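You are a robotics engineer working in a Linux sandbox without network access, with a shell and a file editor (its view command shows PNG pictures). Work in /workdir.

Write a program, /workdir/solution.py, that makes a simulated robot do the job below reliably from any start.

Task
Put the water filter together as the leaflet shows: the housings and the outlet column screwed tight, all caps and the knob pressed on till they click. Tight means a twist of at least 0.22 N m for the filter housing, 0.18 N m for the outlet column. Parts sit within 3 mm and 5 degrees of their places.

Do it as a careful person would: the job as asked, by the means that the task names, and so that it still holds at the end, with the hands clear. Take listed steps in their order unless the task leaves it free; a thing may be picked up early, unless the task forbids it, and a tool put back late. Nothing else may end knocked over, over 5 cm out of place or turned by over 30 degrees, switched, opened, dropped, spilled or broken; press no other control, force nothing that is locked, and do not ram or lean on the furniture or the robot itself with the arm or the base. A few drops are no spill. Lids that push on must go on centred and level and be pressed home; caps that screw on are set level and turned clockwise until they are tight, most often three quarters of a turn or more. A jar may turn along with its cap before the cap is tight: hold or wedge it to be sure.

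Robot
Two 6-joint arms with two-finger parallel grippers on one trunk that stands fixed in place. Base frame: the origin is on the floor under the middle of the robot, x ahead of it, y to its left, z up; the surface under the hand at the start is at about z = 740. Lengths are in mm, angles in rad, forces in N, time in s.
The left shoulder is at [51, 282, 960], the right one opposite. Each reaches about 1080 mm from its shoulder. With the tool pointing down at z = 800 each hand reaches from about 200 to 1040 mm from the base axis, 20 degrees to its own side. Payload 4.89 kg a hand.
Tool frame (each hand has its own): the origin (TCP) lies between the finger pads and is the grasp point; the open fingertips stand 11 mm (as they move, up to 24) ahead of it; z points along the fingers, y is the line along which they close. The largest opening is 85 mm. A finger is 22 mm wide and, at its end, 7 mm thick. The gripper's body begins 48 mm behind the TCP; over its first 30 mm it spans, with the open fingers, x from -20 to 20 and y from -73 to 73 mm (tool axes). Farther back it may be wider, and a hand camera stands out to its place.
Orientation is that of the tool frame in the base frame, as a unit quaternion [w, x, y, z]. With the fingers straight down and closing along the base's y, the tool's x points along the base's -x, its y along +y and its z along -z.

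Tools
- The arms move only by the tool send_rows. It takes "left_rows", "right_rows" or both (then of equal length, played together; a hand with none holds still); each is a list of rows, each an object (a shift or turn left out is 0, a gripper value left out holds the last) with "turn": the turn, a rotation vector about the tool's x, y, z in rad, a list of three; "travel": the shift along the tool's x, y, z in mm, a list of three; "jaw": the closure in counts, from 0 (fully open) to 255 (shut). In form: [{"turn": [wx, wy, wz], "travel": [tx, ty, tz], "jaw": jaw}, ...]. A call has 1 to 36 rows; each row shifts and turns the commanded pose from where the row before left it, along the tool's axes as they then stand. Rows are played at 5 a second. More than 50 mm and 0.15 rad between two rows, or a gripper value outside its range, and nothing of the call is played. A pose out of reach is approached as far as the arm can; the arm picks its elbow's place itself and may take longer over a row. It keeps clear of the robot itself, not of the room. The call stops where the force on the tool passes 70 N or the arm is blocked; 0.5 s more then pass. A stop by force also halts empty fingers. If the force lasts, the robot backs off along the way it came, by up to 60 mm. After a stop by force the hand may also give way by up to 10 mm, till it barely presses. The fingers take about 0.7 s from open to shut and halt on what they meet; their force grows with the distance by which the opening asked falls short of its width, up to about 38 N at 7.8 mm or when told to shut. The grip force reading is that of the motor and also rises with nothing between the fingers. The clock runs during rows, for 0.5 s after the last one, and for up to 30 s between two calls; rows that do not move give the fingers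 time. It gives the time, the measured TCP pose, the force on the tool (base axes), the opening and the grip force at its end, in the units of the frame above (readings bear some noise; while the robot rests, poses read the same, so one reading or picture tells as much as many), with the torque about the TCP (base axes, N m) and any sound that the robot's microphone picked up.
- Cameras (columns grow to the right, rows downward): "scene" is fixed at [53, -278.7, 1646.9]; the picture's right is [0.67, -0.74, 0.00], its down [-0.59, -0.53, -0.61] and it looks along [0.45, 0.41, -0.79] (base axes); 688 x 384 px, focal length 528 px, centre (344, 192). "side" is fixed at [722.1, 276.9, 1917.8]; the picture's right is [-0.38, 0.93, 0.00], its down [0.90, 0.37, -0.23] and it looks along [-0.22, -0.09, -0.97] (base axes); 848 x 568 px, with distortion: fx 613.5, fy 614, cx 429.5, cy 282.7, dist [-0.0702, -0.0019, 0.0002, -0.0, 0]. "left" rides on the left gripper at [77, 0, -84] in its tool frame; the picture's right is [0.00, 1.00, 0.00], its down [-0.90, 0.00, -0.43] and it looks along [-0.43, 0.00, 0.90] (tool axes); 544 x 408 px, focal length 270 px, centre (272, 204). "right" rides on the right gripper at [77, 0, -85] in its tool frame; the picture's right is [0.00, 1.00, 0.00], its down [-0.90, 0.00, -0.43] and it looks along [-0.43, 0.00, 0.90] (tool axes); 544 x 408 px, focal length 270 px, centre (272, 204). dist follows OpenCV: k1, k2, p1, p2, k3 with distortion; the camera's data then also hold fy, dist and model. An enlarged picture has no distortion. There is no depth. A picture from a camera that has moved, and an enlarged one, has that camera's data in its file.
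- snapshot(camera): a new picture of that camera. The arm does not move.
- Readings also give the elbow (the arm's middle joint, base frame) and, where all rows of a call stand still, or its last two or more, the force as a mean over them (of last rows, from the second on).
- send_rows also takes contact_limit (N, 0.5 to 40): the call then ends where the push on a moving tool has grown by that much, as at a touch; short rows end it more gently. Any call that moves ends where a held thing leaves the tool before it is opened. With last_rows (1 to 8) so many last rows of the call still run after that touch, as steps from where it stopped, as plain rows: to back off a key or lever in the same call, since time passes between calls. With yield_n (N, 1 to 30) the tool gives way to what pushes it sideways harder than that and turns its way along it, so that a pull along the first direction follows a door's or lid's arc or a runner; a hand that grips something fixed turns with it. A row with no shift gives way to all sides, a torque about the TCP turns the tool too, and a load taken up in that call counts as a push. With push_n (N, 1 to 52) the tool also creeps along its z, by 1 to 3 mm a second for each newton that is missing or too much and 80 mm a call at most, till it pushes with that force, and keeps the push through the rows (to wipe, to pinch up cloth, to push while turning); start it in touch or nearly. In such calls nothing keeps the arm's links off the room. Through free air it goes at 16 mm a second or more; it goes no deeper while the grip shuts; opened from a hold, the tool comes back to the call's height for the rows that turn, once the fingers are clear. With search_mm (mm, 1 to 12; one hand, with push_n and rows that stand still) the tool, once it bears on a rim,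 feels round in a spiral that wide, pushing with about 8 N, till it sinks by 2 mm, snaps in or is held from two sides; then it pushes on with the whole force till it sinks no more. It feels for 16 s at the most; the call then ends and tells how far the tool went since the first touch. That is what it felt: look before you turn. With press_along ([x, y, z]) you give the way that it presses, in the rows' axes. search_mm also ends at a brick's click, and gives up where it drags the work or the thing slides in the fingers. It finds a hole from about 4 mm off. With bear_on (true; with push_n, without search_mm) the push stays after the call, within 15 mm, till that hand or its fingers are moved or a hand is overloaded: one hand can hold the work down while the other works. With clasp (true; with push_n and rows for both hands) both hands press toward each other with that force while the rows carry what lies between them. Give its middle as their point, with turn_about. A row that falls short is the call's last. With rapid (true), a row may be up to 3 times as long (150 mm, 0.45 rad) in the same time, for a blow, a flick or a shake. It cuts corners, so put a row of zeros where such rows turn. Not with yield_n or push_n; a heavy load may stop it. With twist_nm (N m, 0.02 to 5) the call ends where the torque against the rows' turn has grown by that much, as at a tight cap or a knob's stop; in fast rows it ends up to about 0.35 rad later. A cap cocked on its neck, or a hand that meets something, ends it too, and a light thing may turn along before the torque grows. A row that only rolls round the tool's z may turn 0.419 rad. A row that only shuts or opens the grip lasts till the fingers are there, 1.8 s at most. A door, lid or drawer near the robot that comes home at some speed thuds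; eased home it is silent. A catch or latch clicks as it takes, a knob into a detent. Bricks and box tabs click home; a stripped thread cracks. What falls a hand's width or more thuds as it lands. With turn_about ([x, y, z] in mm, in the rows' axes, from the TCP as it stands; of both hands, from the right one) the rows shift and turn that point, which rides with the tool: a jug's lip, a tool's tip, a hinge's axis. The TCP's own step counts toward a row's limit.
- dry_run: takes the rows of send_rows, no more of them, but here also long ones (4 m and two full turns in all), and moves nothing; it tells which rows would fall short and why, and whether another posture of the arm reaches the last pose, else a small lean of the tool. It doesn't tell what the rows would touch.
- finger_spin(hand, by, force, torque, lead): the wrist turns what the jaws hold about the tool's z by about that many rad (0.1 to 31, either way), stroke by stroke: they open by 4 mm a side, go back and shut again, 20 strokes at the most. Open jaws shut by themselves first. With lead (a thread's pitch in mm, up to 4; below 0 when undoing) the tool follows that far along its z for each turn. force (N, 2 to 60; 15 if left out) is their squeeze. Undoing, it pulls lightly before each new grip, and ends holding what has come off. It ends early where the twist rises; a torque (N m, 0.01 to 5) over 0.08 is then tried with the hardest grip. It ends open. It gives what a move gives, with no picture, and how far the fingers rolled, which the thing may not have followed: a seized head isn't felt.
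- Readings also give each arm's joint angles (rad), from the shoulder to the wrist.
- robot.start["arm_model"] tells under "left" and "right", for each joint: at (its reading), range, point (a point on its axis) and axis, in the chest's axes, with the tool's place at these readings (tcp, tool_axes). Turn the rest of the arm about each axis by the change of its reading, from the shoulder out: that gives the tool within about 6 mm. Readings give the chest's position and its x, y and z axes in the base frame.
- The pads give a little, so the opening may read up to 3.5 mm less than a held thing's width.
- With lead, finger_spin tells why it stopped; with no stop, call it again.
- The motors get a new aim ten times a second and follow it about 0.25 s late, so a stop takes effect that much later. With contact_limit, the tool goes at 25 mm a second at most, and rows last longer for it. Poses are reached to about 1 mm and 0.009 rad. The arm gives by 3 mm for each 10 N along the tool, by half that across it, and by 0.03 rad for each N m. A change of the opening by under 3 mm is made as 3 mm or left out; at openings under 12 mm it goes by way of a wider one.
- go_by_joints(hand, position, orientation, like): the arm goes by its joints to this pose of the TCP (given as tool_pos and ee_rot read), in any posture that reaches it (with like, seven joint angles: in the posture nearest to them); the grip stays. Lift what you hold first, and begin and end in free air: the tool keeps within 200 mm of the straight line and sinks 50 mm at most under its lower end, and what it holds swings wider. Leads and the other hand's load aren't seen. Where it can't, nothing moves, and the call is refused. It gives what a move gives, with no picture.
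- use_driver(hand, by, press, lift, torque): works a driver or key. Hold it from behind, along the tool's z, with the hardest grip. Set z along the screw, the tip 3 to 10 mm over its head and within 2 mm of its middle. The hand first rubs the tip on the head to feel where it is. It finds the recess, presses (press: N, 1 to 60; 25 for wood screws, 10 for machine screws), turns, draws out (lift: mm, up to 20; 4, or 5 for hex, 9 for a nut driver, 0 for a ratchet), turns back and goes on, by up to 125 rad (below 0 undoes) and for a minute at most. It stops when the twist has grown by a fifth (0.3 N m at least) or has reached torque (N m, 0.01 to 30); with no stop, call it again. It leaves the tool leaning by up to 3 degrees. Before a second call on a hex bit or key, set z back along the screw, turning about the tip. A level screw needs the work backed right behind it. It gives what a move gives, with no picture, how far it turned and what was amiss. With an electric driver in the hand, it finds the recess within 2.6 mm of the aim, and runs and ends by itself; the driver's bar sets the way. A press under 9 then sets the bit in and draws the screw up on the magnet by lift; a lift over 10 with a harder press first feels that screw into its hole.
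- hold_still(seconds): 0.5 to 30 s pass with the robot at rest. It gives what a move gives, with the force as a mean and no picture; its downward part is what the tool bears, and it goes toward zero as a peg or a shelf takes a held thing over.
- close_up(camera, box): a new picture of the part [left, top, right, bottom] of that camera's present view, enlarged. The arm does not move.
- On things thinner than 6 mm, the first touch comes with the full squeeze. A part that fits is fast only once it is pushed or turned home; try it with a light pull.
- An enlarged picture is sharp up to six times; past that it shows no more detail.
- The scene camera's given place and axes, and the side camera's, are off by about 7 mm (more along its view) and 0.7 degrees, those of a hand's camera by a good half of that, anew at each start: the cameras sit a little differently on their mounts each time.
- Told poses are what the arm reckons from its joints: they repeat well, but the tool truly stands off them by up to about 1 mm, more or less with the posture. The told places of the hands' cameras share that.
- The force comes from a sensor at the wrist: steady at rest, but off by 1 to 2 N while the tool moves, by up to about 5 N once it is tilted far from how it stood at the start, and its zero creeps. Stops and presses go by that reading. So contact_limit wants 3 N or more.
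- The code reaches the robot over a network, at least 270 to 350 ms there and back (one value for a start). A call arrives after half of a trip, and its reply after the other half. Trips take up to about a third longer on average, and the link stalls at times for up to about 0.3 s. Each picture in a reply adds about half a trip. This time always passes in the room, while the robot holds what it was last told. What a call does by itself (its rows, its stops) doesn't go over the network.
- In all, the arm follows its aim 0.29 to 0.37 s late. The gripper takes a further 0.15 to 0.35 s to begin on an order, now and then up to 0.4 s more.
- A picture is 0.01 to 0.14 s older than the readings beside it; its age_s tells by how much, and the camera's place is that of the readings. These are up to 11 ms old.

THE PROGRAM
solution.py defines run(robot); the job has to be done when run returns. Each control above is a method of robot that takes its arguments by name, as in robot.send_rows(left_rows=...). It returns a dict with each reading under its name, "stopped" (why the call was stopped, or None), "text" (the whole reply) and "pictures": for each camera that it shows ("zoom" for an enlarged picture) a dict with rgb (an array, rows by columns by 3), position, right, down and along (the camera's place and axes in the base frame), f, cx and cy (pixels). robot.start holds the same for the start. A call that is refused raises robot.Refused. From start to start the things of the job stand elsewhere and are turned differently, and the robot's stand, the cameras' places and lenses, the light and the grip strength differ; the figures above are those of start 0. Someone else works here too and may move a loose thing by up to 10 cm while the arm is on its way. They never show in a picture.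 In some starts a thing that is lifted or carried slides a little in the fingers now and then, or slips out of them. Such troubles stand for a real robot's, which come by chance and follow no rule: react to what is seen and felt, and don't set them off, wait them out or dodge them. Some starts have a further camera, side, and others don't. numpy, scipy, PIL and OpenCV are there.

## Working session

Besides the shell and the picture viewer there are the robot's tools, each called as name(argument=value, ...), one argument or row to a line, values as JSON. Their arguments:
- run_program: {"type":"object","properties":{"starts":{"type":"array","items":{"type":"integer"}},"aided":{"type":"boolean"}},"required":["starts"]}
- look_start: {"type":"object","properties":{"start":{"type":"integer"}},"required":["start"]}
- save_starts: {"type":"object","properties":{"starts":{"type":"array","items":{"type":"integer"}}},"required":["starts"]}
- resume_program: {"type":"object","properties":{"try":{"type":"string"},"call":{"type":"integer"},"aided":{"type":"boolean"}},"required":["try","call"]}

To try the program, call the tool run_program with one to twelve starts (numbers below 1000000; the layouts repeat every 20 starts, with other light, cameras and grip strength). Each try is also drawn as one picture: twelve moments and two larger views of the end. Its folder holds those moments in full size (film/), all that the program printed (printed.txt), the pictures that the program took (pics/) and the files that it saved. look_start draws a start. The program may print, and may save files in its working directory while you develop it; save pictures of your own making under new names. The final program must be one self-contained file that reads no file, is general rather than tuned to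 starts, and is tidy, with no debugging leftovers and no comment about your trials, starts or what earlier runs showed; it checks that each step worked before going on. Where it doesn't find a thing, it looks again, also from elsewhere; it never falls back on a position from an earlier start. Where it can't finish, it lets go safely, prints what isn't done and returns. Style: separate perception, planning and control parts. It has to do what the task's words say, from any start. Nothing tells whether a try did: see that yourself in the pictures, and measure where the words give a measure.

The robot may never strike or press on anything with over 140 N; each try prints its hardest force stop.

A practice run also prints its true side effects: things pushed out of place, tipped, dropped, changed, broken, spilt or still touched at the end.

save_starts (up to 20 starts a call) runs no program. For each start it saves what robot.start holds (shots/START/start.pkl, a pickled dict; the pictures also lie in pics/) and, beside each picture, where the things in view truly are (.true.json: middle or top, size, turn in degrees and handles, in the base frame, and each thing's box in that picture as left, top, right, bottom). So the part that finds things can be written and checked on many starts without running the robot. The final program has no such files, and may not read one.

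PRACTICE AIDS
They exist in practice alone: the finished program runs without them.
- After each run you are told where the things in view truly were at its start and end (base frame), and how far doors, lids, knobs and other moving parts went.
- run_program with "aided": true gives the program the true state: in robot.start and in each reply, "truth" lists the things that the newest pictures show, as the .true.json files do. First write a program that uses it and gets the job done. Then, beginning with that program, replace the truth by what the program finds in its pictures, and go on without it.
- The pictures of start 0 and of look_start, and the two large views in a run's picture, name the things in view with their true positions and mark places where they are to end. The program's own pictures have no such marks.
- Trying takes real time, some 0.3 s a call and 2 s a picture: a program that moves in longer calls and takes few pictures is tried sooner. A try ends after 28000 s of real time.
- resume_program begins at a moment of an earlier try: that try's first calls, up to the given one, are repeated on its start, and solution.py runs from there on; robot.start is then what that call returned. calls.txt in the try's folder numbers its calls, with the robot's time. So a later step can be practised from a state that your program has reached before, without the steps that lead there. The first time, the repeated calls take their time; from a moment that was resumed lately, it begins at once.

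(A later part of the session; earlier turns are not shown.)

```bash
cd /workdir && cat src/24_survey.py src/25_stray.py
```

```text
# --------------------------------------------------------------------------------------
# Perception: what stands where on the table
# --------------------------------------------------------------------------------------

CELL = 2.5
GRID_X, GRID_Y = np.arange(120.0, 1080.0, CELL), np.arange(-620.0, 950.0, CELL)
GRID = np.stack([*np.meshgrid(GRID_X, GRID_Y, indexing="ij"), np.full((len(GRID_X), len(GRID_Y)), TABLE_Z)], -1)
LEAFLET_LEAN, LEAFLET_LENGTH = 0.52, 330.0
TALLEST_THING = 160.0


def stencil(size, yaw, inside):
    """A kernel over the grid that averages the cells for which inside(along, across) holds."""
    line = CELL * np.arange(-math.ceil(size / CELL), math.ceil(size / CELL) + 1)
    x, y = np.meshgrid(line, line, indexing="ij")
    kernel = inside(x * math.cos(yaw) + y * math.sin(yaw), y * math.cos(yaw) - x * math.sin(yaw))
    return kernel.astype(np.float32) / max(kernel.sum(), 1)


def annulus(inner, outer):
    return stencil(outer, 0, lambda a, b: (np.hypot(a, b) >= inner) & (np.hypot(a, b) <= outer))


def bar(yaw, start, end, half_width, hollow=0.0):
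    size = math.hypot(max(abs(start), abs(end)), half_width)
    return stencil(size, yaw, lambda a, b: (a >= start) & (a <= end) & (abs(b) <= half_width) & (abs(b) >= hollow))


def border(yaw, half_length, half_width, gap, breadth):
    def inside(a, b):
        out = np.maximum(np.abs(a) - half_length, np.abs(b) - half_width)
        return (out >= gap) & (out <= gap + breadth)
    return stencil(math.hypot(half_length, half_width) + 1.5 * max(gap + breadth, 0), yaw, inside)


def contrast(plane, inside, outside):
    """For each cell the plane's mean under one kernel less that under another."""
    size = max(len(inside), len(outside))
    inside, outside = (np.pad(kernel, (size - len(kernel)) // 2) for kernel in (inside, outside))
    return cv2.filter2D(plane, -1, inside - outside, borderType=cv2.BORDER_CONSTANT)


def best_over(yaws, score):
    scores = np.stack([score(yaw) for yaw in yaws])
    return scores.max(0), np.asarray(yaws)[scores.argmax(0)]


def peaks(score, spacing, least, count):
    """Grid indices of the highest maxima that lie apart from each other."""
    score, found = score.astype(np.float32), []
    while len(found) < count and score.max() > least:
        row, column = np.unravel_index(score.argmax(), score.shape)
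        found.append((row, column))
        cv2.circle(score, (int(column), int(row)), round(spacing / CELL), -1.0, -1)
    return found


def front_edge(cells, depth):
    """The frame of the straight near edge of a region of the grid, and the points on that edge."""
    columns = np.flatnonzero(cells.any(0))
    points = GRID[cells[:, columns].argmax(0), columns]
    points = points[np.abs(points[:, 0] - np.percentile(points[:, 0], 35)) < depth]
    slope, offset = least_squares(lambda c: points[:, 0] - c[0] * points[:, 1] - c[1],
                                  (0.0, np.median(points[:, 0])), loss="cauchy", f_scale=2.0).x
    frame = upright((offset, 0.0), 0.0, -math.atan(slope))
    return frame, frame.to_local(points)


def value_at(cells, point):
    return ndimage.map_coordinates(cells, (point - GRID[0, 0])[:2, None] / CELL, order=0)[0]


def within(table, inset):
    return (np.abs(table.at.to_local(GRID)[..., :2]) < table.half[:2] - inset).all(-1)


class Relief:
    """Whatever stands on the table up to the given heights over the grid, as a solid."""
    STEP = 2 * CELL

    def __init__(self, heights):
        self.heights = heights
        coarse = ndimage.maximum_filter(heights, 2)[::2, ::2]
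        levels = np.arange(self.STEP / 2, TALLEST_THING + 70, self.STEP)
        self.field = np.float32(ndimage.distance_transform_edt(coarse[..., None] < levels, self.STEP) - self.STEP / 2)
        self.at = Pose(GRID[0, 0] + UP * self.STEP / 2)
        self.sphere = np.zeros(3), 1e5

    def distance(self, q):
        above = np.maximum(q[:, 2] - self.STEP * (self.field.shape[2] - 1), 0)
        return above + ndimage.map_coordinates(self.field, q.T / self.STEP, order=1, mode="nearest")


class Survey:
    """Wide views of the table, laid over each other on level planes."""

    def __init__(self, views, tone):
        self.views = views
        self.masks = [colour_masks(view, tone[view.hand]) for view in views]
        self.clear = [unhidden(view, view.hand_pieces) for view in views]

    def ignore(self, pieces):
        """Leaves out of what follows the pixels that these known things cover."""
        self.clear = [clear & unhidden(view, pieces) for view, clear in zip(self.views, self.clear)]

    def layers(self, colour, height):
        """Each view's mask on the plane at that height, and where the view sees that plane."""
        layers = []
        for view, masks, clear in zip(self.views, self.masks, self.clear):
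            lens = np.array([[view.f, 0, view.centre[0]], [0, view.f, view.centre[1]], [0, 0, 1]])
            to_pixels = lens @ np.c_[CELL * view.pose.R.T[:, [1, 0]], view.pose.to_local(GRID[0, 0] + UP * height)]
            layers.append([cv2.warpPerspective(image, to_pixels, GRID.shape[1::-1],
                                               flags=cv2.INTER_LINEAR | cv2.WARP_INVERSE_MAP)
                           for image in np.float32([masks[colour], clear])])
        values, seen = np.moveaxis(layers, 1, 0)
        return values * (seen > 0.9), seen > 0.9

    def plane(self, colour, *heights):
        sums = np.sum([[layer.sum(0) for layer in self.layers(colour, height)] for height in heights], 0)
        return (sums[0] / (sums[1] + 0.15 * len(heights))).astype(np.float32)

    def empty(self, height):
        """The cells at that height through which a view sees bare table, and the cells seen at all."""
        values, seen = self.layers("table", height)
        return cv2.GaussianBlur(values.max(0), (0, 0), 0.8) > 0.6, seen.any(0)

    def table_top(self):
        """A block for the table as far as it has been seen."""
        labels, count = ndimage.label(ndimage.binary_opening(self.empty(0.0)[0], np.ones((5, 5))))
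        sizes = np.bincount(labels.ravel())[1:]
        cells = np.isin(labels, 1 + np.flatnonzero(sizes >= 0.05 * sizes.max()))
        frame, _ = front_edge(cells, 40.0)
        (_, right, _), (far, left, _) = np.percentile(frame.to_local(GRID[cells]), (0, 99.99), axis=0)
        return placed([block((0, far), (right, left), (-60, 0))], frame)[0]

    def leaflets(self, table):
        """The leaning sheets at the back of the table."""
        bare, seen = self.empty(0.0)
        back = within(table, 0) & (table.at.to_local(GRID)[..., 0] > table.half[0] - 300)
        covered = back & seen & ~ndimage.binary_opening(bare, np.ones((3, 3)))
        labels, count = ndimage.label(ndimage.binary_opening(covered, np.ones((20, 60))))
        sheets = []
        for label in range(1, count + 1):
            frame, edge = front_edge(labels == label, 20.0)
            sheet = block((-CELL, 170), (edge[:, 1].min() - CELL, edge[:, 1].max() + CELL), (0, LEAFLET_LENGTH))
            sheets += placed([sheet], Pose(frame.p, frame.R @ turn((0, LEAFLET_LEAN, 0))))
        return sheets

    def heights(self, table, known=()):
        """How high things can reach on each cell, leaving out the known solids."""
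        bare, seen = self.empty(0.0)
        covered = seen & ~bare & within(table, 8) & (distance_to(known, GRID + UP * 10) > 9)
        covered = ndimage.binary_opening(covered, np.ones((4, 4)))
        heights = np.zeros(covered.shape, np.float32)
        for height in np.arange(10.0, TALLEST_THING + 1, 10.0):
            heights[covered] = height
            covered &= ~self.empty(height)[0]
        tall = ndimage.maximum_filter(heights * (heights > 45), 7)
        return np.maximum(heights, tall)

    def nearest_views(self, point, count):
        def worth(i):
            uv = self.views[i].project(point)
            seen = self.views[i].contains(uv, 15) and self.clear[i][int(uv[1]), int(uv[0])]
            return np.linalg.norm(self.views[i].pose.p - point) + (0 if seen else 1e4)
        order = sorted(range(len(self.views)), key=worth)
        return [self.views[i] for i in order[:count] if worth(i) < 1e4]

    def base(self, allowed, model):
        """The fit of the base, told from other white things by the model of what stands on it."""
        white = self.plane("white", DECK)
        score, yaws = best_over(np.arange(0, math.pi, math.pi / 48), lambda yaw: contrast(
            white, border(yaw, 180, 50, -22, 18), border(yaw, 180, 50, 6, 16)))
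        fits = [fit_solid(views, model, [upright(GRID[i], 0, yaws[i] + flip)], (10, 10, 0, 0, 0, 0.05), 10)
                for i in peaks(score * allowed, 60, 0.2, 2) for flip in (0, math.pi)
                if (views := self.nearest_views(GRID[i] + UP * DECK, 3))]
        return max(fits, key=lambda fit: fit.support, default=None)

    def standing_score(self, kind, level):
        if kind is SPOUT:
            hub, arm = self.plane("chrome", level + 20), self.plane("chrome", level + 27)
            score, yaws = best_over(np.arange(0, 2 * math.pi, math.pi / 36), lambda yaw: contrast(
                arm, bar(yaw, 30, 85, 4), bar(yaw, 30, 85, 14)))
            return contrast(hub, annulus(7, 15), annulus(21, 30)) + score, yaws
        scores = []
        for patch in kind.patches:
            count = math.ceil((patch.high - patch.low) / 25)
            plane = self.plane(patch.colour, *(level + np.linspace(patch.low, patch.high, 2 * count + 1)[1::2]))
            inside = annulus(patch.bore, max(patch.radius - 1, patch.bore + 3))
            scores.append(contrast(plane, inside, annulus(patch.radius + 4, patch.radius + 12) * patch.stands_out))
            if kind is SEAL:
                scores = [2 * np.minimum(scores[0], contrast(plane, inside, annulus(14, 21)))]
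        return jointly(scores), np.zeros(GRID.shape[:2])

    def lying_score(self, kind):
        planes = [self.plane(patch.colour, kind.radius) for patch in kind.patches]

        def score(yaw):
            scores = []
            for plane, patch in zip(planes, kind.patches):
                start, end = patch.low - kind.height / 2, patch.high - kind.height / 2
                around = bar(yaw, start - 8, end + 8, patch.radius + 10) * patch.stands_out
                scores.append(contrast(plane, bar(yaw, start, end, patch.radius), around))
            return 2 * jointly(scores)
        return best_over(np.arange(0, 2 * math.pi, math.pi / 18), score)

    def room_round(self, radius):
        """For each cell the share of its surroundings that may be bare table or lie before the table."""
        bare, seen = self.empty(0.0)
        before = np.cumsum(ndimage.maximum_filter1d(bare, 41, axis=1), 0) == 0
        return cv2.filter2D((bare | ~seen | before).astype(np.float32), -1, annulus(radius + 4, radius + 20))

    def candidates(self, kind, expected):
        """Places that look like a part of this kind as it comes in the kit: the housings lie, the others stand."""
        lying = kind is HOUSING
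        score, yaws = self.lying_score(kind) if lying else self.standing_score(kind, kind.rest)
        if not lying and not kind.rest:
            score = score * ramp(self.room_round(kind.radius), 0.3, 0.6)
        for i in peaks(score * expected, kind.radius + 14, 0.12, 16 if lying else kind.count + 3):
            for slide in (0.0, -9.0, 9.0) if lying else (0.0,):
                pose = resting(kind, GRID[i] + slide * heading(yaws[i]), lying * math.pi / 2, yaws[i], kind.rest)
                yield Part(kind, pose, expected[i])

    def find(self, kind, expected, known):
        """The parts of this kind that the views show apart from the known solids, the likeliest first.

        expected tells for each cell how well such a part may be there.
        """
        found = []
        for part in self.candidates(kind, expected * (distance_to(known, GRID + UP * (DECK + 5), 5.0) > 3)):
            if views := self.nearest_views(part.middle, 3):
                fit = fit_part(part, views, 6.0, known)
                looks = likeness(Part(kind, fit.pose), self.views, self.masks, self.clear)
                found.append(Part(kind, fit.pose, part.score * looks * math.sqrt(fit.support)))
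        return apart(found)

    def kit(self, table, base, leaflets):
        """All parts of the kit that are seen, and the heights of what else covers the table."""
        known, parts = placed([SLAB] + BASE_MODEL, base) + leaflets, []
        expected = within(table, 0) * ramp(np.linalg.norm(GRID - base.p, axis=2), 850, 600)
        self.ignore(known)
        for kind in KINDS:
            found = self.find(kind, expected, known)[:kind.count]
            pieces = [piece for part in found for piece in part.pieces]
            self.ignore(pieces)
            parts, known = parts + found, known + pieces
        return parts, self.heights(table, known)


def apart(parts):
    """The parts by their scores, without those that stand in a likelier one's place."""
    chosen = []
    for part in sorted(parts, key=lambda part: -part.score):
        if all(flat_distance(part.middle, other.middle) > 1.6 * part.kind.radius
               and flat_distance(part.pose.p, other.pose.p) > part.kind.radius for other in chosen):
            chosen.append(part)
    return chosen


def fit_part(part, views, reach, others, freely=False):
    """Fit a part that keeps its height and its lean or, freely, that may change these too."""
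    turns = part.kind is SPOUT or abs(part.pose.axis[2]) < 0.9
    yaws = (0.0, -0.12, 0.12) if turns and part.kind is not SPOUT and not freely else (0.0,)
    sigma = (3, 3, 3, 0.12, 0.12, 0.12) if freely else (reach, reach, 0.3, 0, 0, 0.15 * turns)
    centred = Pose(part.pose.p - part.middle, part.pose.R)
    guesses = [Pose(part.middle, turn(UP * yaw)) for yaw in yaws]
    fit = fit_solid(views, placed(part.kind.model, centred), guesses, sigma, reach, others)
    return replace(fit, pose=fit.pose @ centred)


# --------------------------------------------------------------------------------------
# Perception: a part that has fallen or been moved
# --------------------------------------------------------------------------------------

def cylinder_outlines(view, feet, axes, radius, length):
    """For many poses of a cylinder, points round its outline in the view and the outward directions there."""
    sight = unit(feet + axes * length / 2 - view.pose.p)
    side = unit(np.cross(axes, sight) + 1e-9)
    ahead, rim = np.cross(sight, side), np.cross(axes, side)
    rim *= np.sign(dot(rim, ahead))[:, None]
    stretches = np.linspace(0, length, 2 + int(length / 14))
    arcs = np.linspace(0, math.pi, 3 + int(radius / 5))[1:-1]
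    angles = np.r_[0 * stretches, 0 * stretches + math.pi, arcs, -arcs][:, None]
    heights = np.r_[stretches, stretches, 0 * arcs + length, 0 * arcs][:, None]
    across = np.cos(angles) * side[:, None]
    points = feet[:, None] + heights * axes[:, None] + radius * (across + np.sin(angles) * rim[:, None])
    return points, across + np.sin(angles) * ahead[:, None]


def resemblance(kind, feet, rotations, view, masks, blur):
    """How well a view's colours and edges, blurred by so many mm, bear out each of many poses of a part."""
    axes, pixel, colours, edges = rotations[:, :, 2], view.pixel_size(feet.mean(0)), [], []
    for patch in kind.patches:
        mask = cv2.GaussianBlur(masks[patch.colour], (0, 0), blur / pixel)
        core = feet[:, None] + patch.core @ rotations.transpose(0, 2, 1)
        points, outward = cylinder_outlines(view, feet + axes * patch.low, axes, patch.radius, patch.high - patch.low)
        uv = view.project(points)
        normals = unit(view.project(points + outward) - uv)
        inside, around = (sample(mask, where, cv2.BORDER_CONSTANT).mean(1)
                          for where in (view.project(core), uv + normals * (2 + blur) / pixel))
        colours.append(inside - 0.5 * patch.stands_out * around)
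        strength = view.edge_strength(uv, normals, max(FINE_BLUR, round(0.7 * blur / pixel, 1)))
        edges.append(strength / (strength + 8))
    return jointly(colours) * (0.15 + np.concatenate(edges, 1).mean(1))


class Search(Survey):
    """Views in which a part of one kind is looked for, however it has come to rest.

    A part's mark is the middle of its first patch.
    """

    def __init__(self, views, tone, kind, scene):
        super().__init__(views, tone)
        self.kind, self.known, self.floors = kind, scene.things(), scene.floors()
        self.mark = UP * (kind.patches[0].low + kind.patches[0].high) / 2
        self.ignore(scene.lookalikes(kind))

    def spots(self, expected):
        """The points at which the views agree on a blob of the mark's colour and size."""
        patch = self.kind.patches[0]
        size = math.hypot(patch.radius, (patch.high - patch.low) / 2)
        heights = np.arange(4.0, BOSS_TOP + patch.high + 80 * bool(self.kind.socket), 7.0)
        planes = (self.layers(patch.colour, height) for height in heights)
        scores = np.stack([contrast(np.float32(values.sum(0) / (seen.sum(0) + 1)), annulus(0, size),
                                    annulus(size + 4, size + 14)) for values, seen in planes], -1)
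        return [GRID[i] + UP * heights[scores[i].argmax()] for i in peaks(scores.max(-1) * expected, size + 20, 0.02, 8)]

    def rough_poses(self, spot, views):
        """Distinct poses with the mark near the spot: many are varied at random, and the worse half dropped in turn."""
        kind, random = self.kind, np.random.default_rng(0)
        masks = [{patch.colour: np.float32(self.masks[i][patch.colour] * self.clear[i]) for patch in kind.patches}
                 for i in map(self.views.index, views)]
        spine = np.concatenate([piece.at.to_world(np.outer(piece.span, UP)) for piece in kind.model])
        rotations = Rotation.from_quat(random.normal(size=(1536, 4))).as_matrix()
        marks = np.tile(spot, (len(rotations), 1))
        for blur in (4.0, 4.0, 3.0, 2.0, 1.5, 1.0, 1.0):
            count = 6144 // len(marks)
            stride = blur * random.uniform(size=(6144, 1)) * (np.arange(6144) % count > 0)[:, None]
            marks = np.repeat(marks, count, 0) + 2.0 * stride * random.normal(size=(6144, 3))
            rotations = turn(0.04 * stride * random.normal(size=(6144, 3))) @ np.repeat(rotations, count, 0)
            feet = marks - rotations @ self.mark
            sunk = -distance_to(self.floors, feet[:, None] + spine @ rotations.transpose(0, 2, 1), 1.0).min(1)
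            scores = sum(resemblance(kind, feet, rotations, *seen, blur) for seen in zip(views, masks)) * ramp(sunk, 6, 0)
            best = np.arange(0, 6144, count) + scores.reshape(-1, count).argmax(1)
            best = best[np.argsort(-scores[best])[:len(best) // 2]]
            marks, rotations = marks[best], rotations[best]
        poses, told_by = [], [0, 2] if kind is SPOUT else [2]
        for mark, rotation in zip(marks, rotations):
            if all((np.abs((rotation * pose.R).sum(0))[told_by] < 0.97).any() for pose in poses):
                poses.append(Pose(mark - rotation @ self.mark, rotation))
        return poses[:3] + [Pose(marks[0] - self.mark)] * bool(kind.socket)

    def judged(self, pose, views):
        """The part that the views show near a pose; one that nothing known bears counts for less."""
        fit = fit_part(Part(self.kind, pose), views, 2.5, self.known, freely=True)
        part = Part(self.kind, fit.pose)
        borne = distance_to(self.floors + self.known, skin(part.pieces), 20.0).min() < 12
        looks = likeness(part, self.views, self.masks, self.clear)
        return replace(part, score=math.sqrt(looks) * fit.support * (1.0 if borne else 0.5))

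    def best_at(self, spot, poses=()):
        """The likeliest part with its mark near the spot, or at one of the given poses."""
        views = self.nearest_views(spot, 4)
        parts = [self.judged(pose, views) for pose in (self.rough_poses(spot, views) + list(poses) if views else ())]
        return max(parts, key=lambda part: part.score, default=Part(self.kind, Pose(spot - self.mark), 0.0))

    def made_out(self, guess):
        """The part that close views show near a guess. A cap looks much alike from all sides, so each is tried."""
        best = self.best_at(guess.pose.to_world(self.mark), [guess.pose])
        if self.kind.socket:
            levels = (0.0, best.middle[2] - TABLE_Z - self.kind.radius)
            poses = [resting(self.kind, best.middle, math.pi / 2, yaw, level) for yaw in YAWS for level in levels]
            best = max([self.judged(pose, self.views) for pose in poses] + [best], key=lambda part: part.score)
        return max(best, self.judged(best.pose, self.views), key=lambda part: part.score)

    def guesses(self, expected):
        """The parts that the views may show, the likeliest first."""
        parts = [self.best_at(spot) for spot in self.spots(expected)]
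        parts += [self.judged(part.pose, self.nearest_views(part.middle, 4) or self.views)
                  for part in self.find(self.kind, expected, self.known)[:2]]
        return apart([replace(part, score=part.score * value_at(expected, part.middle)) for part in parts])


def at_rest(part):
    """The part with an end up that may be its top, and lying or standing level where it nearly does."""
    kind, pose = part.kind, part.pose
    if len(kind.patches) == 1 and kind is not SPOUT and pose.axis[2] < 0:
        pose = part.upended.pose
    lean, yaw = pose.lean, yaw_of(pose.axis)
    nearest = math.pi / 2 * round(2 * lean / math.pi)
    if abs(lean - nearest) > min(0.14, 3.0 / max(kind.height, 2 * kind.radius)) or kind is SPOUT and nearest:
        return replace(part, pose=pose)
    level = part.middle[2] - Part(kind, resting(kind, part.middle, nearest)).middle[2]
    level = next((floor for floor in (0.0, kind.rest, DECK, BOSS_TOP) if abs(level - floor) < 3.0), level)
    return replace(part, pose=resting(kind, part.middle, nearest, yaw_of(pose.R[:, 0]) if kind is SPOUT else yaw, level))
```

```bash
cd /workdir && cat dev/log.py dev/drop.py dev/ed.py dev/load.py dev/sv.py dev/sv_report.py dev/seal_stat.py; cat src/90_run.py; diff /tmp/src_025/50_job.py src/50_job.py | grep -n -i -A6 -B6 seal | head -120
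```

```text
# ---------------- development logging (not part of the final program) ----------------
import pickle, time, traceback
np.set_printoptions(precision=2, suppress=True, linewidth=200)
_LOG = open("log.txt", "w"); _N = [0]; _JOB = [None]; _CLOCK = [0.0]; _CALLS = [0]; _T0 = time.time()
def _log(*a):
    print("c%d t%.0f" % (_CALLS[0], _CLOCK[0]), *a, file=_LOG); _LOG.flush()
def _shot(name, view, pieces, others=()):
    im = view.rgb.copy()
    for u in view.project(view.outline(pieces, others, 8)[0]):
        cv2.circle(im, tuple(np.round(u * 16).astype(int).tolist()), 14, (255, 0, 255), -1, cv2.LINE_AA, 4)
    _N[0] += 1; cv2.imwrite("v%03d_%s.jpg" % (_N[0], name.replace(" ", "_")), im[..., ::-1]); return "v%03d" % _N[0]
def plain(x):
        if isinstance(x, View): return ("View", dict(rgb=x.rgb, position=x.told.p, right=x.told.R[:, 0], down=x.told.R[:, 1], along=x.told.R[:, 2], f=x.f, cx=x.centre[0] + .5, cy=x.centre[1] + .5), x.hand, plain(x.told.inverse() @ x.pose), plain(x.hand_pieces))
        if isinstance(x, Kind): return ("Kind", x.name)
        if isinstance(x, (Pose, Round, Block, Part)): return (type(x).__name__, {k: plain(v) for k, v in x.__dict__.items()})
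        if isinstance(x, list): return [plain(y) for y in x]
        if isinstance(x, dict): return ("dict", [(plain(k), plain(v)) for k, v in x.items()])
        return x
def unplain(x):
    if isinstance(x, list): return [unplain(y) for y in x]
    if isinstance(x, tuple) and x and isinstance(x[0], str):
        if x[0] == "Kind": return next(k for k in KINDS if k.name == x[1])
        if x[0] == "dict": return {unplain(k): unplain(v) for k, v in x[1]}
        if x[0] in ("Pose", "Round", "Block", "Part"): return globals()[x[0]](**{k: unplain(v) for k, v in x[1].items()})
    return x
def _keep(name, *data):
    pickle.dump([plain(d) for d in data], open(name + ".pkl", "wb"))
_ALL = open("all.txt", "w"); _STATE = None
class _Robot:
    def __init__(s, r): s.r = r; s.start = r.start; s.Refused = r.Refused
    def __getattr__(s, name):
        def call(**kw):
            _CALLS[0] += 1; rep = getattr(s.r, name)(**kw); _CLOCK[0] = rep.get("clock", _CLOCK[0])
            ex = {k: str(v)[:160] for k, v in rep.items() if not k.startswith(("left_", "right_", "chest", "stopped in")) and "joints allow" not in k and k not in ("text", "pictures", "clock", "truth", "arm_model", "stops so far") and v is not None}
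            if "changed by as much" in ex.get("stopped", ""): ex["stopped"] = "touch"
            h = kw.get("hand") or kw.get("camera") or ("left" if "left_rows" in kw else "right")
            if name not in ("snapshot", "close_up"):
                print("c%d t%.1f real %.0f" % (_CALLS[0], _CLOCK[0], time.time() - _T0), name, h, len(kw.get(h + "_rows", [])), {k: v for k, v in kw.items() if "rows" not in k and k != "press_along"}, "aim", _JOB[0].arms[h].aim.p, "at", rep.get(h + "_tool_pos"), "F", rep.get(h + "_ft_force"), "T", rep.get(h + "_wrist_torque"), "open", rep.get(h + "_opening"), rep.get(h + "_grasp_force"), ex, file=_ALL); _ALL.flush()
            if name not in ("snapshot", "close_up") and (ex or "push_n" in kw):
                _log("     ", name, {k: v for k, v in kw.items() if "rows" not in k and k != "press_along"}, ex, rep.get(h + "_tool_pos"), "F", rep.get(h + "_ft_force"), "open", rep.get(h + "_opening"))
            return rep
        return call
def _wrap(owner, name, after):
    get = (lambda: owner[name]) if isinstance(owner, dict) else (lambda: getattr(owner, name))
    f = get()
    def g(*a, **k):
        r = f(*a, **k); after(r, *a, **k); return r
    owner.__setitem__(name, g) if isinstance(owner, dict) else setattr(owner, name, g)
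_ang = lambda T: "%.0f/%.0f" % (math.degrees(wrap(yaw_of(T.R[:, 1]) - math.pi / 2)), math.degrees(math.asin(T.R[2, 0])))
def _a_part(r, part, views, reach, others, freely=False):
    if reach == 10.0:
        n = _shot("part_" + part.kind.name, views[0], placed(part.kind.model, r.pose), others); _keep(n, part, views, reach, list(others))
        _log("   sight", n, r.pose.p, "d", r.pose.p - part.pose.p, "dyaw %.1f" % math.degrees(turn_of(r.pose.R @ part.pose.R.T)[2]), "sup %.2f scale %.3f" % (r.support, r.scale))
def _a_held(r, view, tool, kind, hold):
    n = _shot("held_" + kind.name, view, placed(kind.model, tool @ r.pose)); _keep(n, view, tool, kind, hold)
    _log("   held ", n, "d", r.pose.p - hold.p, "turn", np.degrees(turn_of(r.pose.R @ hold.R.T)), "sup %.2f scale %.3f" % (r.support, r.scale))
def _a_guide(r, view, base, stack, guide, others):
    n = _shot("guide", view, placed(stack, r[0].pose), others); _keep(n, view, base, stack, guide, others)
    _log("   guide", n, "d", r[0].pose.p - base.p, "alone", r[1].p - r[0].pose.p, "sup %.2f scale %.3f" % (r[0].support, r[0].scale))
def _a_seated(r, view, kind, seat, others):
    n = _shot("seated_" + kind.name, view, placed(kind.model, r.pose), others); _keep(n, view, kind, seat, list(others))
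    _log("   seated", n, "d", r.pose.p - seat.p, "turn", np.degrees(turn_of(r.pose.R @ seat.R.T)), "sup %.2f scale %.3f" % (r.support, r.scale))
_wrap(globals(), "fit_seated", _a_seated); _wrap(globals(), "shows_socket", lambda r, view, part: r and _log("   SOCKET"))
_wrap(globals(), "fit_part", _a_part); _wrap(globals(), "fit_held", _a_held); _wrap(globals(), "fit_guide", _a_guide)
_wrap(globals(), "calibrate", lambda r, st, b: _log("calibrated", [len(v) for v in st], r[0].p, np.degrees(turn_of(r[0].R)), r[1].p, "%.2f" % math.degrees(yaw_of(r[1].R[:, 0]))))
_wrap(Planner, "next_move", lambda T, s, step, *a: _log("NUDGE", T.part.kind.name, T.hand, T.start.p.round(), _ang(T.start), T.way, T.overlap) if isinstance(T, Nudge) else _log(T.part.kind.name, step.x, T.hand, "STAGE" if T.staged else "", T.pick.p.round(), _ang(T.pick), T.opening, "->", T.place.p.round(), _ang(T.place), "cost %.1f" % T.cost, "real %.0f" % (time.time() - _T0)))
_wrap(Job, "insert", lambda r, s, arm, step, place: _log("   insert", r, "foot %.1f" % s.foot(arm), "rest", step.rest))
_wrap(Job, "press", lambda r, s, arm, step, force, side=0: _log("   press %.1f" % r, force, arm.heard))
_wrap(Job, "take", lambda r, s, arm, T: _log("   take", r, s.arms[T.hand].opening, s.arms[T.hand].grip))
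_wrap(Job, "find_base", lambda r, s: _log("   find_base", s.scene.base.p, "%.2f" % math.degrees(yaw_of(s.scene.base.R[:, 0]))))
_wrap(Job, "overview", lambda r, s: _keep("overview", r))
_brief = lambda p: "%s/%d:%.2f" % (p.middle.round().astype(int).tolist(), math.degrees(p.pose.lean), p.score)
_wrap(Survey, "find", lambda r, s, kind, expected, known: isinstance(s, Search) or _log("   find", kind.name, *map(_brief, r[:kind.count + 1])))
_wrap(Search, "guesses", lambda r, s, expected: (_log("   guesses", s.kind.name, *map(_brief, r[:4])), _keep("search%d" % _CALLS[0], s.views, s.kind, s.known, _JOB[0].scene.lookalikes(s.kind), s.floors, expected.astype(np.float16))))
def _a_best(r, s, spot, poses=()):
    if poses:
        n = [_shot("insp_" + s.kind.name, v, r.pieces, s.known) for v in s.views][0]; _keep("insp%d" % _CALLS[0], s.views, s.kind, s.known, _JOB[0].scene.lookalikes(s.kind), s.floors, spot, list(poses))
        _log("   inspect", n, len(s.views), _brief(r), "rest", _brief(at_rest(r)))
_wrap(Search, "best_at", _a_best)
def _a_socket(r, view, part): _keep("socket%d_%d" % (_CALLS[0], r), view, part)
_wrap(globals(), "shows_socket", _a_socket)
def _a_survey(r, s):
    sc = s.scene; _keep("scene", sc.table, sc.leaflets, sc.base, sc.relief.heights, sc.loose, {h: (a.correction.p, a.correction.R) for h, a in s.arms.items()}, s.tone)
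_wrap(Job, "survey", _a_survey)
_wrap(Job, "__init__", lambda r, s, robot: _JOB.__setitem__(0, s))
_do, _survey = Job.do, Job.survey
def _do_logged(s, step):
    sc, index = s.scene, [(q.kind, q.x) for q in leaflet_steps()].index((step.kind, step.x))
    if _STATE and index < len(sc.fitted): return
    _keep("state%02d" % index, dict(call=_CALLS[0], table=sc.table, leaflets=sc.leaflets, base=sc.base, heights=sc.relief.heights.astype(np.uint8), rail=sc.rail, loose=sc.loose, fitted=sc.fitted,
        corr={h: a.correction for h, a in s.arms.items()}, tone=s.tone, busy=s.busy, last=s.last_seen))
    _log("==== STEP", index, step.kind.name, "real %.0f" % (time.time() - _T0), "cpu %.0f" % time.process_time(), "rss %d" % (__import__("resource").getrusage(0).ru_maxrss // 1024))
    _do(s, step)
def _survey_or_state(s):
    if not _STATE: return _survey(s)
    import base64, zlib
    d = unplain(pickle.loads(zlib.decompress(base64.b64decode(_STATE)))[0]); _CALLS[0] = d["call"]
    s.scene = Scene(d["table"], d["leaflets"], d["base"], d["heights"].astype(np.float32)); s.scene.rail, s.scene.loose, s.scene.fitted = d["rail"], d["loose"], d["fitted"]
    s.planner, s.tone, s.busy, s.last_seen = Planner(s.scene, s.kinematics), d["tone"], d["busy"], d["last"]
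    for h, a in s.arms.items(): a.correction = d["corr"][h]
Job.do, Job.survey = _do_logged, _survey_or_state
_print = print; _SETBACKS = [10]
def print(*a, **k):
    if "file" not in k:
        _log("PRINT", *a); _SETBACKS[0] -= 1
        if _SETBACKS[0] == -1 and "Trying" in a[0]: raise NoWay("DEV: too many setbacks")
    _print(*a, **k)
_run = run
def run(robot):
    try: _run(_Robot(robot))
    except Exception: _log(traceback.format_exc()); raise
    _print("calls", _CALLS[0], "clock", _CLOCK[0], "real %.0f" % (time.time() - _T0))


# ---------------- drop test (development only; run aided): the real job, but the fingers let parts fall ----------------
_SETBACKS[0] = 10 ** 6
_SEEN, _RNG, _DROP, _CHANCE = set(), [None], [None], [0.0]
_getattr = _Robot.__getattr__
def _getattr2(s, name):
    f = _getattr(s, name)
    def call(**kw):
        rep = f(**kw)
        if name in ("snapshot", "close_up") and rep.get("truth"):
            T = rep["truth"]; T = T["things"] if isinstance(T, dict) else T
            held = any(a.load for a in _JOB[0].arms.values())
            for t in T:
                key = (t["name"], tuple(t.get("centre") or ()), t.get("tilt"))
                if key not in _SEEN and not held:
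                    _SEEN.add(key)
                    if _JOB[0].scene is not None and _JOB[0].scene.loose: _log("   TRUE", *key, "yaw", t.get("yaw"))
        return rep
    return call
_Robot.__getattr__ = _getattr2
_take = Job.take
def _take2(s, arm, T):
    if _RNG[0].random() < _CHANCE[0]: _DROP[0] = int(_RNG[0].choice([1, 2, 2, 3, 3, 3, 4, 5, 6, 7, 8, 10]))
    _CHANCE[0] = 0.12 if T.part.kind is HOUSING and _DROP[0] is None else 0.0
    return _take(s, arm, T)
Job.take = _take2
_follow = Arm.follow
def _follow2(s, legs, opening=None, **o):
    if _DROP[0] and s.load and not o:
        poses = [p for leg in legs for p in leg]; n = _DROP[0]
        if n > len(poses) and len(poses) <= 3 and n > 3 and np.allclose(poses[-1].p[:2], s.aim.p[:2]): _DROP[0] -= 3; return _follow(s, legs, opening, **o)
        _DROP[0] = None; rows = []
        for pose in poses[:n + 2]:
            change, s.aim = s.aim.inverse() @ pose, pose
            rows.append({"travel": change.p.tolist(), "turn": turn_of(change.R).tolist()})
        (kind, hold), s.load = s.load, None
        rows[min(n, len(rows)) - 1]["jaw"] = s.jaw(grip_width(kind, hold) + 6); s.play(rows); s.aim = s.pose; s.stopped = "left the tool"
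        _log("   DROPPED", kind.name, "at", s.pose.p, "row", n)
        raise Slip("the %s was dropped on purpose" % kind.name)
    return _follow(s, legs, opening, **o)
Arm.follow = _follow2
_CHANCES = {"inlet cap": .8, "seal": .55, "riser pipe": .55, "retainer cap": .45, "housing": .25, "outlet washer": .8, "outlet column": .6, "spout": .8, "knob": .7}
def _run(robot):
    job, dead, result = Job(robot), set(), []
    _RNG[0] = np.random.default_rng(int(abs(sum(robot.start["left_tool_pos"]) * 1000)) + int(np.asarray(robot.start["pictures"]["left"]["rgb"], float).sum()))
    job.survey()
    for step in leaflet_steps():
        if step.x not in dead:
            _CHANCE[0] = _CHANCES.get(step.kind.name, .3) * (time.time() - _T0 < 4200); _DROP[0] = None
            try: job.do(step); continue
            except NoWay as e:
                _log("==== FAILED", e); result.append(str(e)); dead.add(step.x)
                with contextlib.suppress(NoWay): job.recover()
                stuck = [p for p in job.scene.loose_of(step.kind)]
        if job.scene.lacks(step.kind): job.scene.fitted.append(Part(step.kind, Pose(np.array([0, 0, -900.0]))))
    _print("FAILED:", result); job.withdraw()
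_print2 = print
def print(*a, **k):
    if "file" in k: return _print2(*a, **k)
    _log("PRINT", *a)
def sub(f,a,b):
    f='/workdir/src/'+f if '/' not in f else f
    s=open(f).read(); assert s.count(a)==1,(f,s.count(a),a); open(f,'w').write(s.replace(a,b))
def between(f,start,end,new):
    """replaces from start (inclusive) up to end (exclusive; None = end of file)"""
    f='/workdir/src/'+f if '/' not in f else f
    s=open(f).read(); assert s.count(start)==1,(f,s.count(start),start); i=s.index(start); j=len(s) if end is None else s.index(end,i+1)
    open(f,'w').write(s[:i]+new+s[j:])
exec(open('/workdir/dev/lib.py').read())
def unplain(x):
    if isinstance(x, list): return [unplain(y) for y in x]
    if isinstance(x, tuple) and x and isinstance(x[0], str):
        if x[0] == "Kind": return next(k for k in KINDS if k.name == x[1])
        if x[0] == "dict": return {unplain(k): unplain(v) for k, v in x[1]}
        if x[0] == "View": return View(x[1], x[2], unplain(x[3]), unplain(x[4]))
        if x[0] in ("Pose", "Round", "Block", "Part"): return globals()[x[0]](**{k: unplain(v) for k, v in x[1].items()})
    return x
def load(run, name): return unplain(pickle.load(open(f"/workdir/runs/{run}/{name}.pkl", "rb")))
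def kinematics_of(st):
    s=pickle.load(open(f'/workdir/shots/{st%20}/start.pkl','rb')); chest=Pose(np.array(s['chest position'],float),np.array(s['chest axes'],float).T)
    return {h:Kinematics(s['arm_model'][h],chest) for h in HANDS}
def state_of(run,i):
    d=load(run,'state%02d'%i)[0]; sc=Scene(d["table"], d["leaflets"], d["base"], d["heights"].astype(np.float32)); sc.rail,sc.loose,sc.fitted=d["rail"],d["loose"],d["fitted"]
    return sc,Planner(sc,kinematics_of(int(run.split('start')[1]))),d
exec(open('/workdir/dev/load.py').read())
import glob,os
res={}
runs=[d.split('/')[-1] for r in sys.argv[2:] for d in sorted(glob.glob('/workdir/runs/%s*'%r)) if os.path.exists(d+'/scene.pkl') and os.path.exists(d+'/overview.pkl')]
for run in runs:
    views=load(run,'overview')[0]; table,leaflets,base,heights,loose,corr,tone=load(run,'scene')
    for v in views: v.pose=v.told@Pose(*corr[v.hand])
    S=Survey(views,tone); table=S.table_top(); S.ignore(placed([SLAB],base)); leaflets=S.leaflets(table); out={}
    f=S.find
    def find(kind,e,k): r=f(kind,e,k); out[kind.name]=[(p.middle,p.score) for p in r[:kind.count+2]]; return r
    S.find=find; S.kit(table,base,leaflets); res[run]=out
pickle.dump(res,open(sys.argv[1],'wb'))
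import pickle,sys,numpy as np
R={}
for f in sys.argv[1:]: R.update(pickle.load(open(f,'rb')))
C={'housing':3,'seal':3,'riser pipe':3,'retainer cap':3}
lay=lambda r:int(r.split('start')[1])%20
for run,o in R.items():
    msg=[]
    for k,L in o.items():
        n=C.get(k,1); s=[x[1] for x in L]+[0]*4
        others=[q for r,q in R.items() if lay(r)==lay(run) and r!=run]
        odd=[p.round().astype(int).tolist() for p,_ in L[:n] if others and not any(np.linalg.norm(p-q)<6 for oo in others for q,_ in oo[k][:n])]
        if s[n-1]<0.15 or s[n]>0.6*s[n-1] or odd: msg.append('%s %.2f/%.2f %s'%(k[:8],s[n-1],s[n],odd or ''))
    if msg: print(run,' | '.join(msg))
print(len(R),'runs')
import re,glob,sys
for d in sorted(sum((glob.glob(f'runs/{r}_start*') for r in sys.argv[1:]),[])):
    try: L=open(d+'/log.txt').read().split('\n'); A=open(d+'/all.txt').read().split('\n')
    except Exception: continue
    calls={int(re.match(r'c(\d+)',a).group(1)):a for a in A if a.startswith('c')}
    cur=False; out=[]
    for l in L:
        m=re.match(r'c(\d+) t\d+ (.*)',l)
        if not m: continue
        c,t=int(m.group(1)),m.group(2)
        if t.startswith('===='): cur='seal' in t; out.append('|') if cur else None; continue
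        if re.match(r'[a-z][a-z ]+ -?\d+\.\d (left|right)',t): cur=t.startswith('seal')
        if not cur: continue
        t=t.strip()
        if t.startswith('take True'):
            a=calls.get(c-2,''); z=re.search(r' at \[[^\]]*, ([\d.]+)\]',a); out.append('T%s'%(z.group(1) if z else '?'))
        elif 'missed the seal' in t:
            a=calls.get(c-3,''); z=re.search(r' at \[[^\]]*, ([\d.]+)\]',a); out.append('M%s'%(z.group(1)[1:] if z else '?'))
        elif t.startswith('held'): out.append('h'+re.search(r'd \[([^\]]*)\]',t).group(1).split()[2])
        elif t.startswith('seated'): out.append('s%s/%s'%(re.search(r'd \[([^\]]*)\]',t).group(1).split()[2],re.search(r'sup ([\d.]+)',t).group(1)[1:]))
        elif t.startswith('press'): out.append('P'+t.split()[1])
        elif 'left the tool' in t: out.append('LEFT')
        elif 'DROPPED' in t: out.append('DROP')
        elif t.startswith('insert False'): out.append('iF')
    print(d[5:].replace('start',''),' '.join(out)[:330])


def run(robot):
    job, steps = Job(robot), leaflet_steps()
    try:
        job.survey()
        while steps:
            job.do(steps[0])
            steps.pop(0)
        print("The filter is put together.")
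    except (Setback, NoWay, robot.Refused) as trouble:
        print(f"Stopped: {trouble}. Not fitted: {', '.join(step.kind.name for step in steps)}.")
    job.withdraw()
114-<         hold, seat = arm.load[1], seat_pose(base, step, step.entry + 4)
115-<         rotation = seat.R @ hold.R.T if step.kind is SPOUT else turn_onto(arm.aim.R @ hold.axis, UP) @ arm.aim.R
116-<         start = Pose(seat.p - rotation @ hold.p, rotation)
117----
118->         """Brings the held part onto its guide and down as far as it goes lightly; tells whether it went on.
119-> 
120:>         A seal is held by its wall, so it goes no farther than to where the inner finger is just over the boss.
121->         """
122->         kind, hold = arm.load
123->         seat = seat_pose(base, step, step.entry + 4)
124->         rotation = seat.R @ hold.R.T if kind is SPOUT else turn_onto(arm.aim.R @ hold.axis, UP) @ arm.aim.R
125->         start, way = Pose(seat.p - rotation @ hold.p, rotation), step.entry + 4 - step.rest + 3
126:>         if kind is SEAL:
127->             start, way = start.shifted(UP * (step.entry + 6 - fingertip_height(start, kind))), 5.2
128-280c326,328
129-<             arm.lower(step.entry + 4 - step.rest + 3)
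130----
131:>             arm.lower(way + arm.pose.p[2] - start.p[2], pace=2.0 if kind is SEAL else 3.0)
132:>         if kind is SEAL:
133->             return fingertip_height(arm.pose, kind) < step.entry + 3.5
134-282,284c330
135:<         if step.kind is SEAL:
136-<             return abs(self.foot(arm) - step.rest) < 3.5
137-<         if step.entry - depth < self.foot(arm) < step.entry + 2.5 and not step.kind.is_ring:
138----
139->         if step.entry - depth < self.foot(arm) < step.entry + 2.5 and not kind.is_ring:
140-411,412d456
141-<         if self.scene.lacks(step.kind):
```

```bash
cd /workdir && sed -n '/def take/,/def carry/p;/def insert/,/def foot/p;/def let_go/,/askew = /p' /tmp/src_025/50_job.py; grep -n "^SEAL" -A2 /tmp/src_025/12_kit.py; python3 dev/seal_stat.py 025 026 027
```

```text
    def take(self, transfer):
        """Picks the part up; tells False if it stands so far from where it was thought that a new plan is needed."""
        arm, part, kind = self.use(transfer.hand), transfer.part, transfer.part.kind
        rise = approach_rise(part)
        self.travel(arm, transfer.pick.shifted(UP * rise), transfer.opening)
        self.sight(arm, part)
        pick = min(tools_for(kind, part.pose, transfer.hold), key=lambda tool: angle_between(tool, transfer.pick), default=None)
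        if pick is None or flat_distance(pick.p, transfer.pick.p) > 6 or angle_between(pick, transfer.pick) > 0.3:
            return False
        arm.move(pick.shifted(UP * rise))
        if arm.lower(rise, 10.0, 5.0) and arm.pose.p[2] > pick.p[2] + 2.5:
            arm.rise(rise)
            self.planner.shunned.append((arm.hand, pick))
            raise Setback(f"the fingers met something on the way to the {kind.name}")
        arm.settle(pick, 0.7 if kind.holder else 1.3)
        off = arm.pose.inverse() @ pick
        arm.grasp = Pose(off.p * (1, 0, 1), turn(turn_of(off.R) * (0, 1, 0))) @ transfer.hold
        arm.set_opening(kind.width - kind.squash if kind.squash else 0.0)
        arm.load, arm.heard = (kind, arm.grasp), ""
        if not self.grips(arm):
            arm.load = None
            arm.set_opening(transfer.opening)
            arm.rise(rise)
            raise Setback(f"the fingers missed the {kind.name}")
        self.scene.loose.remove(part)
        self.mistaken = [other for other in self.mistaken if other.kind is not kind]
        self.last_seen[kind] = part.middle
        arm.rise(RAISE)
        return True

    def carry(self, arm, goal):
    def insert(self, arm, step, base):
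        """Brings the held part onto its guide and down as far as it goes lightly; tells whether it went on."""
        hold, seat = arm.load[1], seat_pose(base, step, step.entry + 4)
        rotation = seat.R @ hold.R.T if step.kind is SPOUT else turn_onto(arm.aim.R @ hold.axis, UP) @ arm.aim.R
        start = Pose(seat.p - rotation @ hold.p, rotation)
        arm.move(Pose(at_height(start.p, arm.aim.p[2]), rotation))
        if not arm.lower(arm.aim.p[2] - start.p[2], 8.0, 5.0):
            arm.settle(start, 0.35, hold.p)
            arm.lower(step.entry + 4 - step.rest + 3)
        depth = min((step.entry - step.rest) / 2, 6.0)
        if step.kind is SEAL:
            return abs(self.foot(arm) - step.rest) < 3.5
        if step.entry - depth < self.foot(arm) < step.entry + 2.5 and not step.kind.is_ring:
            arm.push(10.0, 1.0, search_mm=3)
        elif step.fixing == "slide" and self.foot(arm) > step.seat + 2:
            arm.push(14.0, 1.0 + (self.foot(arm) - step.seat) / 14)
        return self.foot(arm) < (step.seat + 8 if step.fixing == "slide" else step.entry - depth)

    @staticmethod
    def foot(arm):
    def let_go(self, arm, step):
        """Lets a part slide or drop to its seat, and presses it down where it stays high."""
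        kind, seat = step.kind, seat_pose(self.scene.base, step, step.seat)
        if arm.load:
            self.release(arm, 8.0 if kind.aside else 11.0)
            arm.rise(RAISE)
        pose = self.sight_seated(arm, step)
        if pose is None:
            return False
        if pose.p[2] > seat.p[2] + 2.4 or pose.lean > 0.065:
            height = self.press(arm, step, 14.0, yaw_of(-pose.R[:, 0] if kind is SPOUT else -pose.axis))
            if height > 2.0:
                raise Setback(f"the {kind.name} is not home")
            if height < -2.5:
                return False
        askew = wrap(yaw_of(seat.R[:, 0]) - yaw_of(pose.R[:, 0]))
81:SEAL = Kind("seal", 3, [ring(28.6, 24.2, 5.0)], (Patch("black", 28.6, 0.0, 5.0, 24.2),),
82-            6.4, 2.0, aside=26.2, rest=16.0, holder=(68.0, 8.0))
83-WASHER = Kind("outlet washer", 1, [ring(14.0, 6.4, 5.0)], (Patch("red", 14.0, 0.0, 5.0, 6.4),),
025_11 
025_12 | T781.3 h-0.5 s0.32/.69 | T781.7 h-0.64 s0./.68 | T780.4 h-0.41 h-0.53 T766.3 h-0.73 s-0.07/.76
025_13 | T782.1 h-0.26 s0.06/.79 | T782.6 h0.17 s-0.13/.76 | T781.9 h0.01 s-0.15/.81
025_14 | T782.4 h-0.72 s0.71/.86 | T782.0 h-0.92 s0.94/.78 | T782.3 h-0.68 s0.9/.85
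025_15 | T781.6 h-0.42 s-0.09/.74 | T782.1 h-0.32 s-0.11/.86 | T780.8 h-1.32 s-0.06/.77
025_16 | T782.1 h-0.57 s0.01/.80 | T781.8 h-0.27 s-0.23/.72 | T780.9 h-0.77 s-0.07/.72
025_17 | T781.5 h-0.52 s0.32/.76 | T781.4 h-3.07 iF h-3.26 h-3.22 T781.5 h-0.55 s0.19/.75 | T766.2 h-0.27 h0.17 T766.7 h-0.54 h-0.85 T766.8 h-0.11 h-1.26 T766.5 h-0.32 h-0.25 T766.3 h0.05 h-0.07 T767.0 h-1.04 s-0.05/.87 P-0.2
025_18 
025_19 | T782.3 h-0.18 s-0.07/.73 | T781.8 h-0.41 s0.2/.77 | T782.1 h-0.61 s-0.11/.80
025_7 | T781.6 h-0.14 h-0.26 M83.8 M83.8 T782.7 h-0.62 s0.22/.74 | T766.2 h-0.45 s0.29/.72 | T781.6 h-0.02 T765.7 h-0.77 s0.17/.79
026_0 | T782.3 DROP |
026_1 | T781.1 DROP M81.7 M81.4 M82.4 M81.6 M81.2 M81.9 M82.5 M82.1 |
026_11 | T781.3 DROP M80.6 M82.8 M82.8 M81.7 M82.2 M82.5 M82.1 M81.4 |
026_12 | T781.4 DROP |
026_16 T782.0 h-0.52 | T781.5 DROP |
026_18 | M82.7 M83.1 M83.2 M82.9 T782.6 DROP T782.4 h-0.55 h-0.31 h-0.48 LEFT |
026_2 | T781.8 DROP |
026_4 | T781.2 DROP T798.1 h0.62 h0.6 h-0.62 |
026_6 | T781.3 DROP T781.9 h0.68 h0.6 h0.02 |
026_9 | M82.7 M83.3 T782.4 DROP M82.5 M82.6 M82.9 M83.4 M82.8 M82.4 M82.4 |
027_0 | T782.0 h-1.38 s-0.26/.71 | T781.8 DROP T782.6 h-0.71 s0.11/.73 | T777.1 DROP T780.0 h0.06 T766.8 h0.08 s0.15/.79
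027_1 | T782.1 h0.04 s0.46/.78 | T781.4 DROP T780.7 h-1.09 s0.21/.72 | T774.9 DROP T773.8 h-0.01 s-0.03/.69
027_10 | DROP T782.3 h0.19 s6.95/.72 P-0.5 | T782.8 h1.27 s10.52/.86 P-0.4 | T781.1 DROP M20.7 M20.2 M20.4 M20.4 M20.5 M19.6 M20.0 M20.9 M19.7 M19.9 M20.9 |
027_2 | M82.5 M83.0 M82.8 M81.7 M82.6 M81.7 M81.8 M81.9 M81.7 M82.1 | | M81.8 M81.6 M82.4 M81.2 M81.5 M81.2 M81.5 T780.8 DROP M81.3 M81.0 M80.9 M80.9 | | M80.7 M80.9 M80.2 M80.7 M80.1 M80.1 M79.3 M79.7 M80.0 M79.7 M79.7 M79.6 |
027_3 | T782.0 DROP T782.0 h-0.6 s12.27/.55 P-0.3 | T781.4 h-0.76 s7.64/.62 P3.4 s7.67/.91 P0.1 | M99.8 M00.3 M06.7 M02.9 M04.7 M05.6 M04.6 M04.1 M03.4 M03.2 M04.1 M03.6 |
027_4 | DROP T781.8 h-0.66 s10.66/.94 P-0.4 | DROP T782.4 h0.37 s-0.05/.69 | T782.6 h-0.63 LEFT s12.94/.38 P-5.3 M20.9 M20.6 M19.9 M19.8 M19.8 M18.5 M20.0 M20.0 M19.3 M19.7 |
027_5 | M83.0 M83.1 M83.4 M82.7 M82.8 M82.7 M83.1 M83.7 M83.2 M83.2 M83.4 | | M83.1 M83.5 M83.5 M83.3 M83.4 M83.5 M83.4 M83.3 M83.5 M83.2 M83.3 M83.7 | | M83.3 M83.6 M82.5 M83.9 M83.1 M83.4 M83.4 M83.5 M83.3 M83.5 M83.7 M83.4 |
027_6 | T782.2 h1.31 s-0.06/.66 | DROP T782.1 h-0.36 s-0.07/.68 | T782.0 DROP |
027_8 | T780.6 h0.77 s0.13/.75 | T781.4 h-0.78 s0.26/.78 | T782.5 DROP T781.9 h-0.08 s-0.05/.71
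027_9 | DROP T781.7 h-0.58 s7.77/.87 P-0.3 | T782.4 DROP T782.1 h0.01 s-0.01/.81 | T774.7 h-0.21 s-0.21/.72
```

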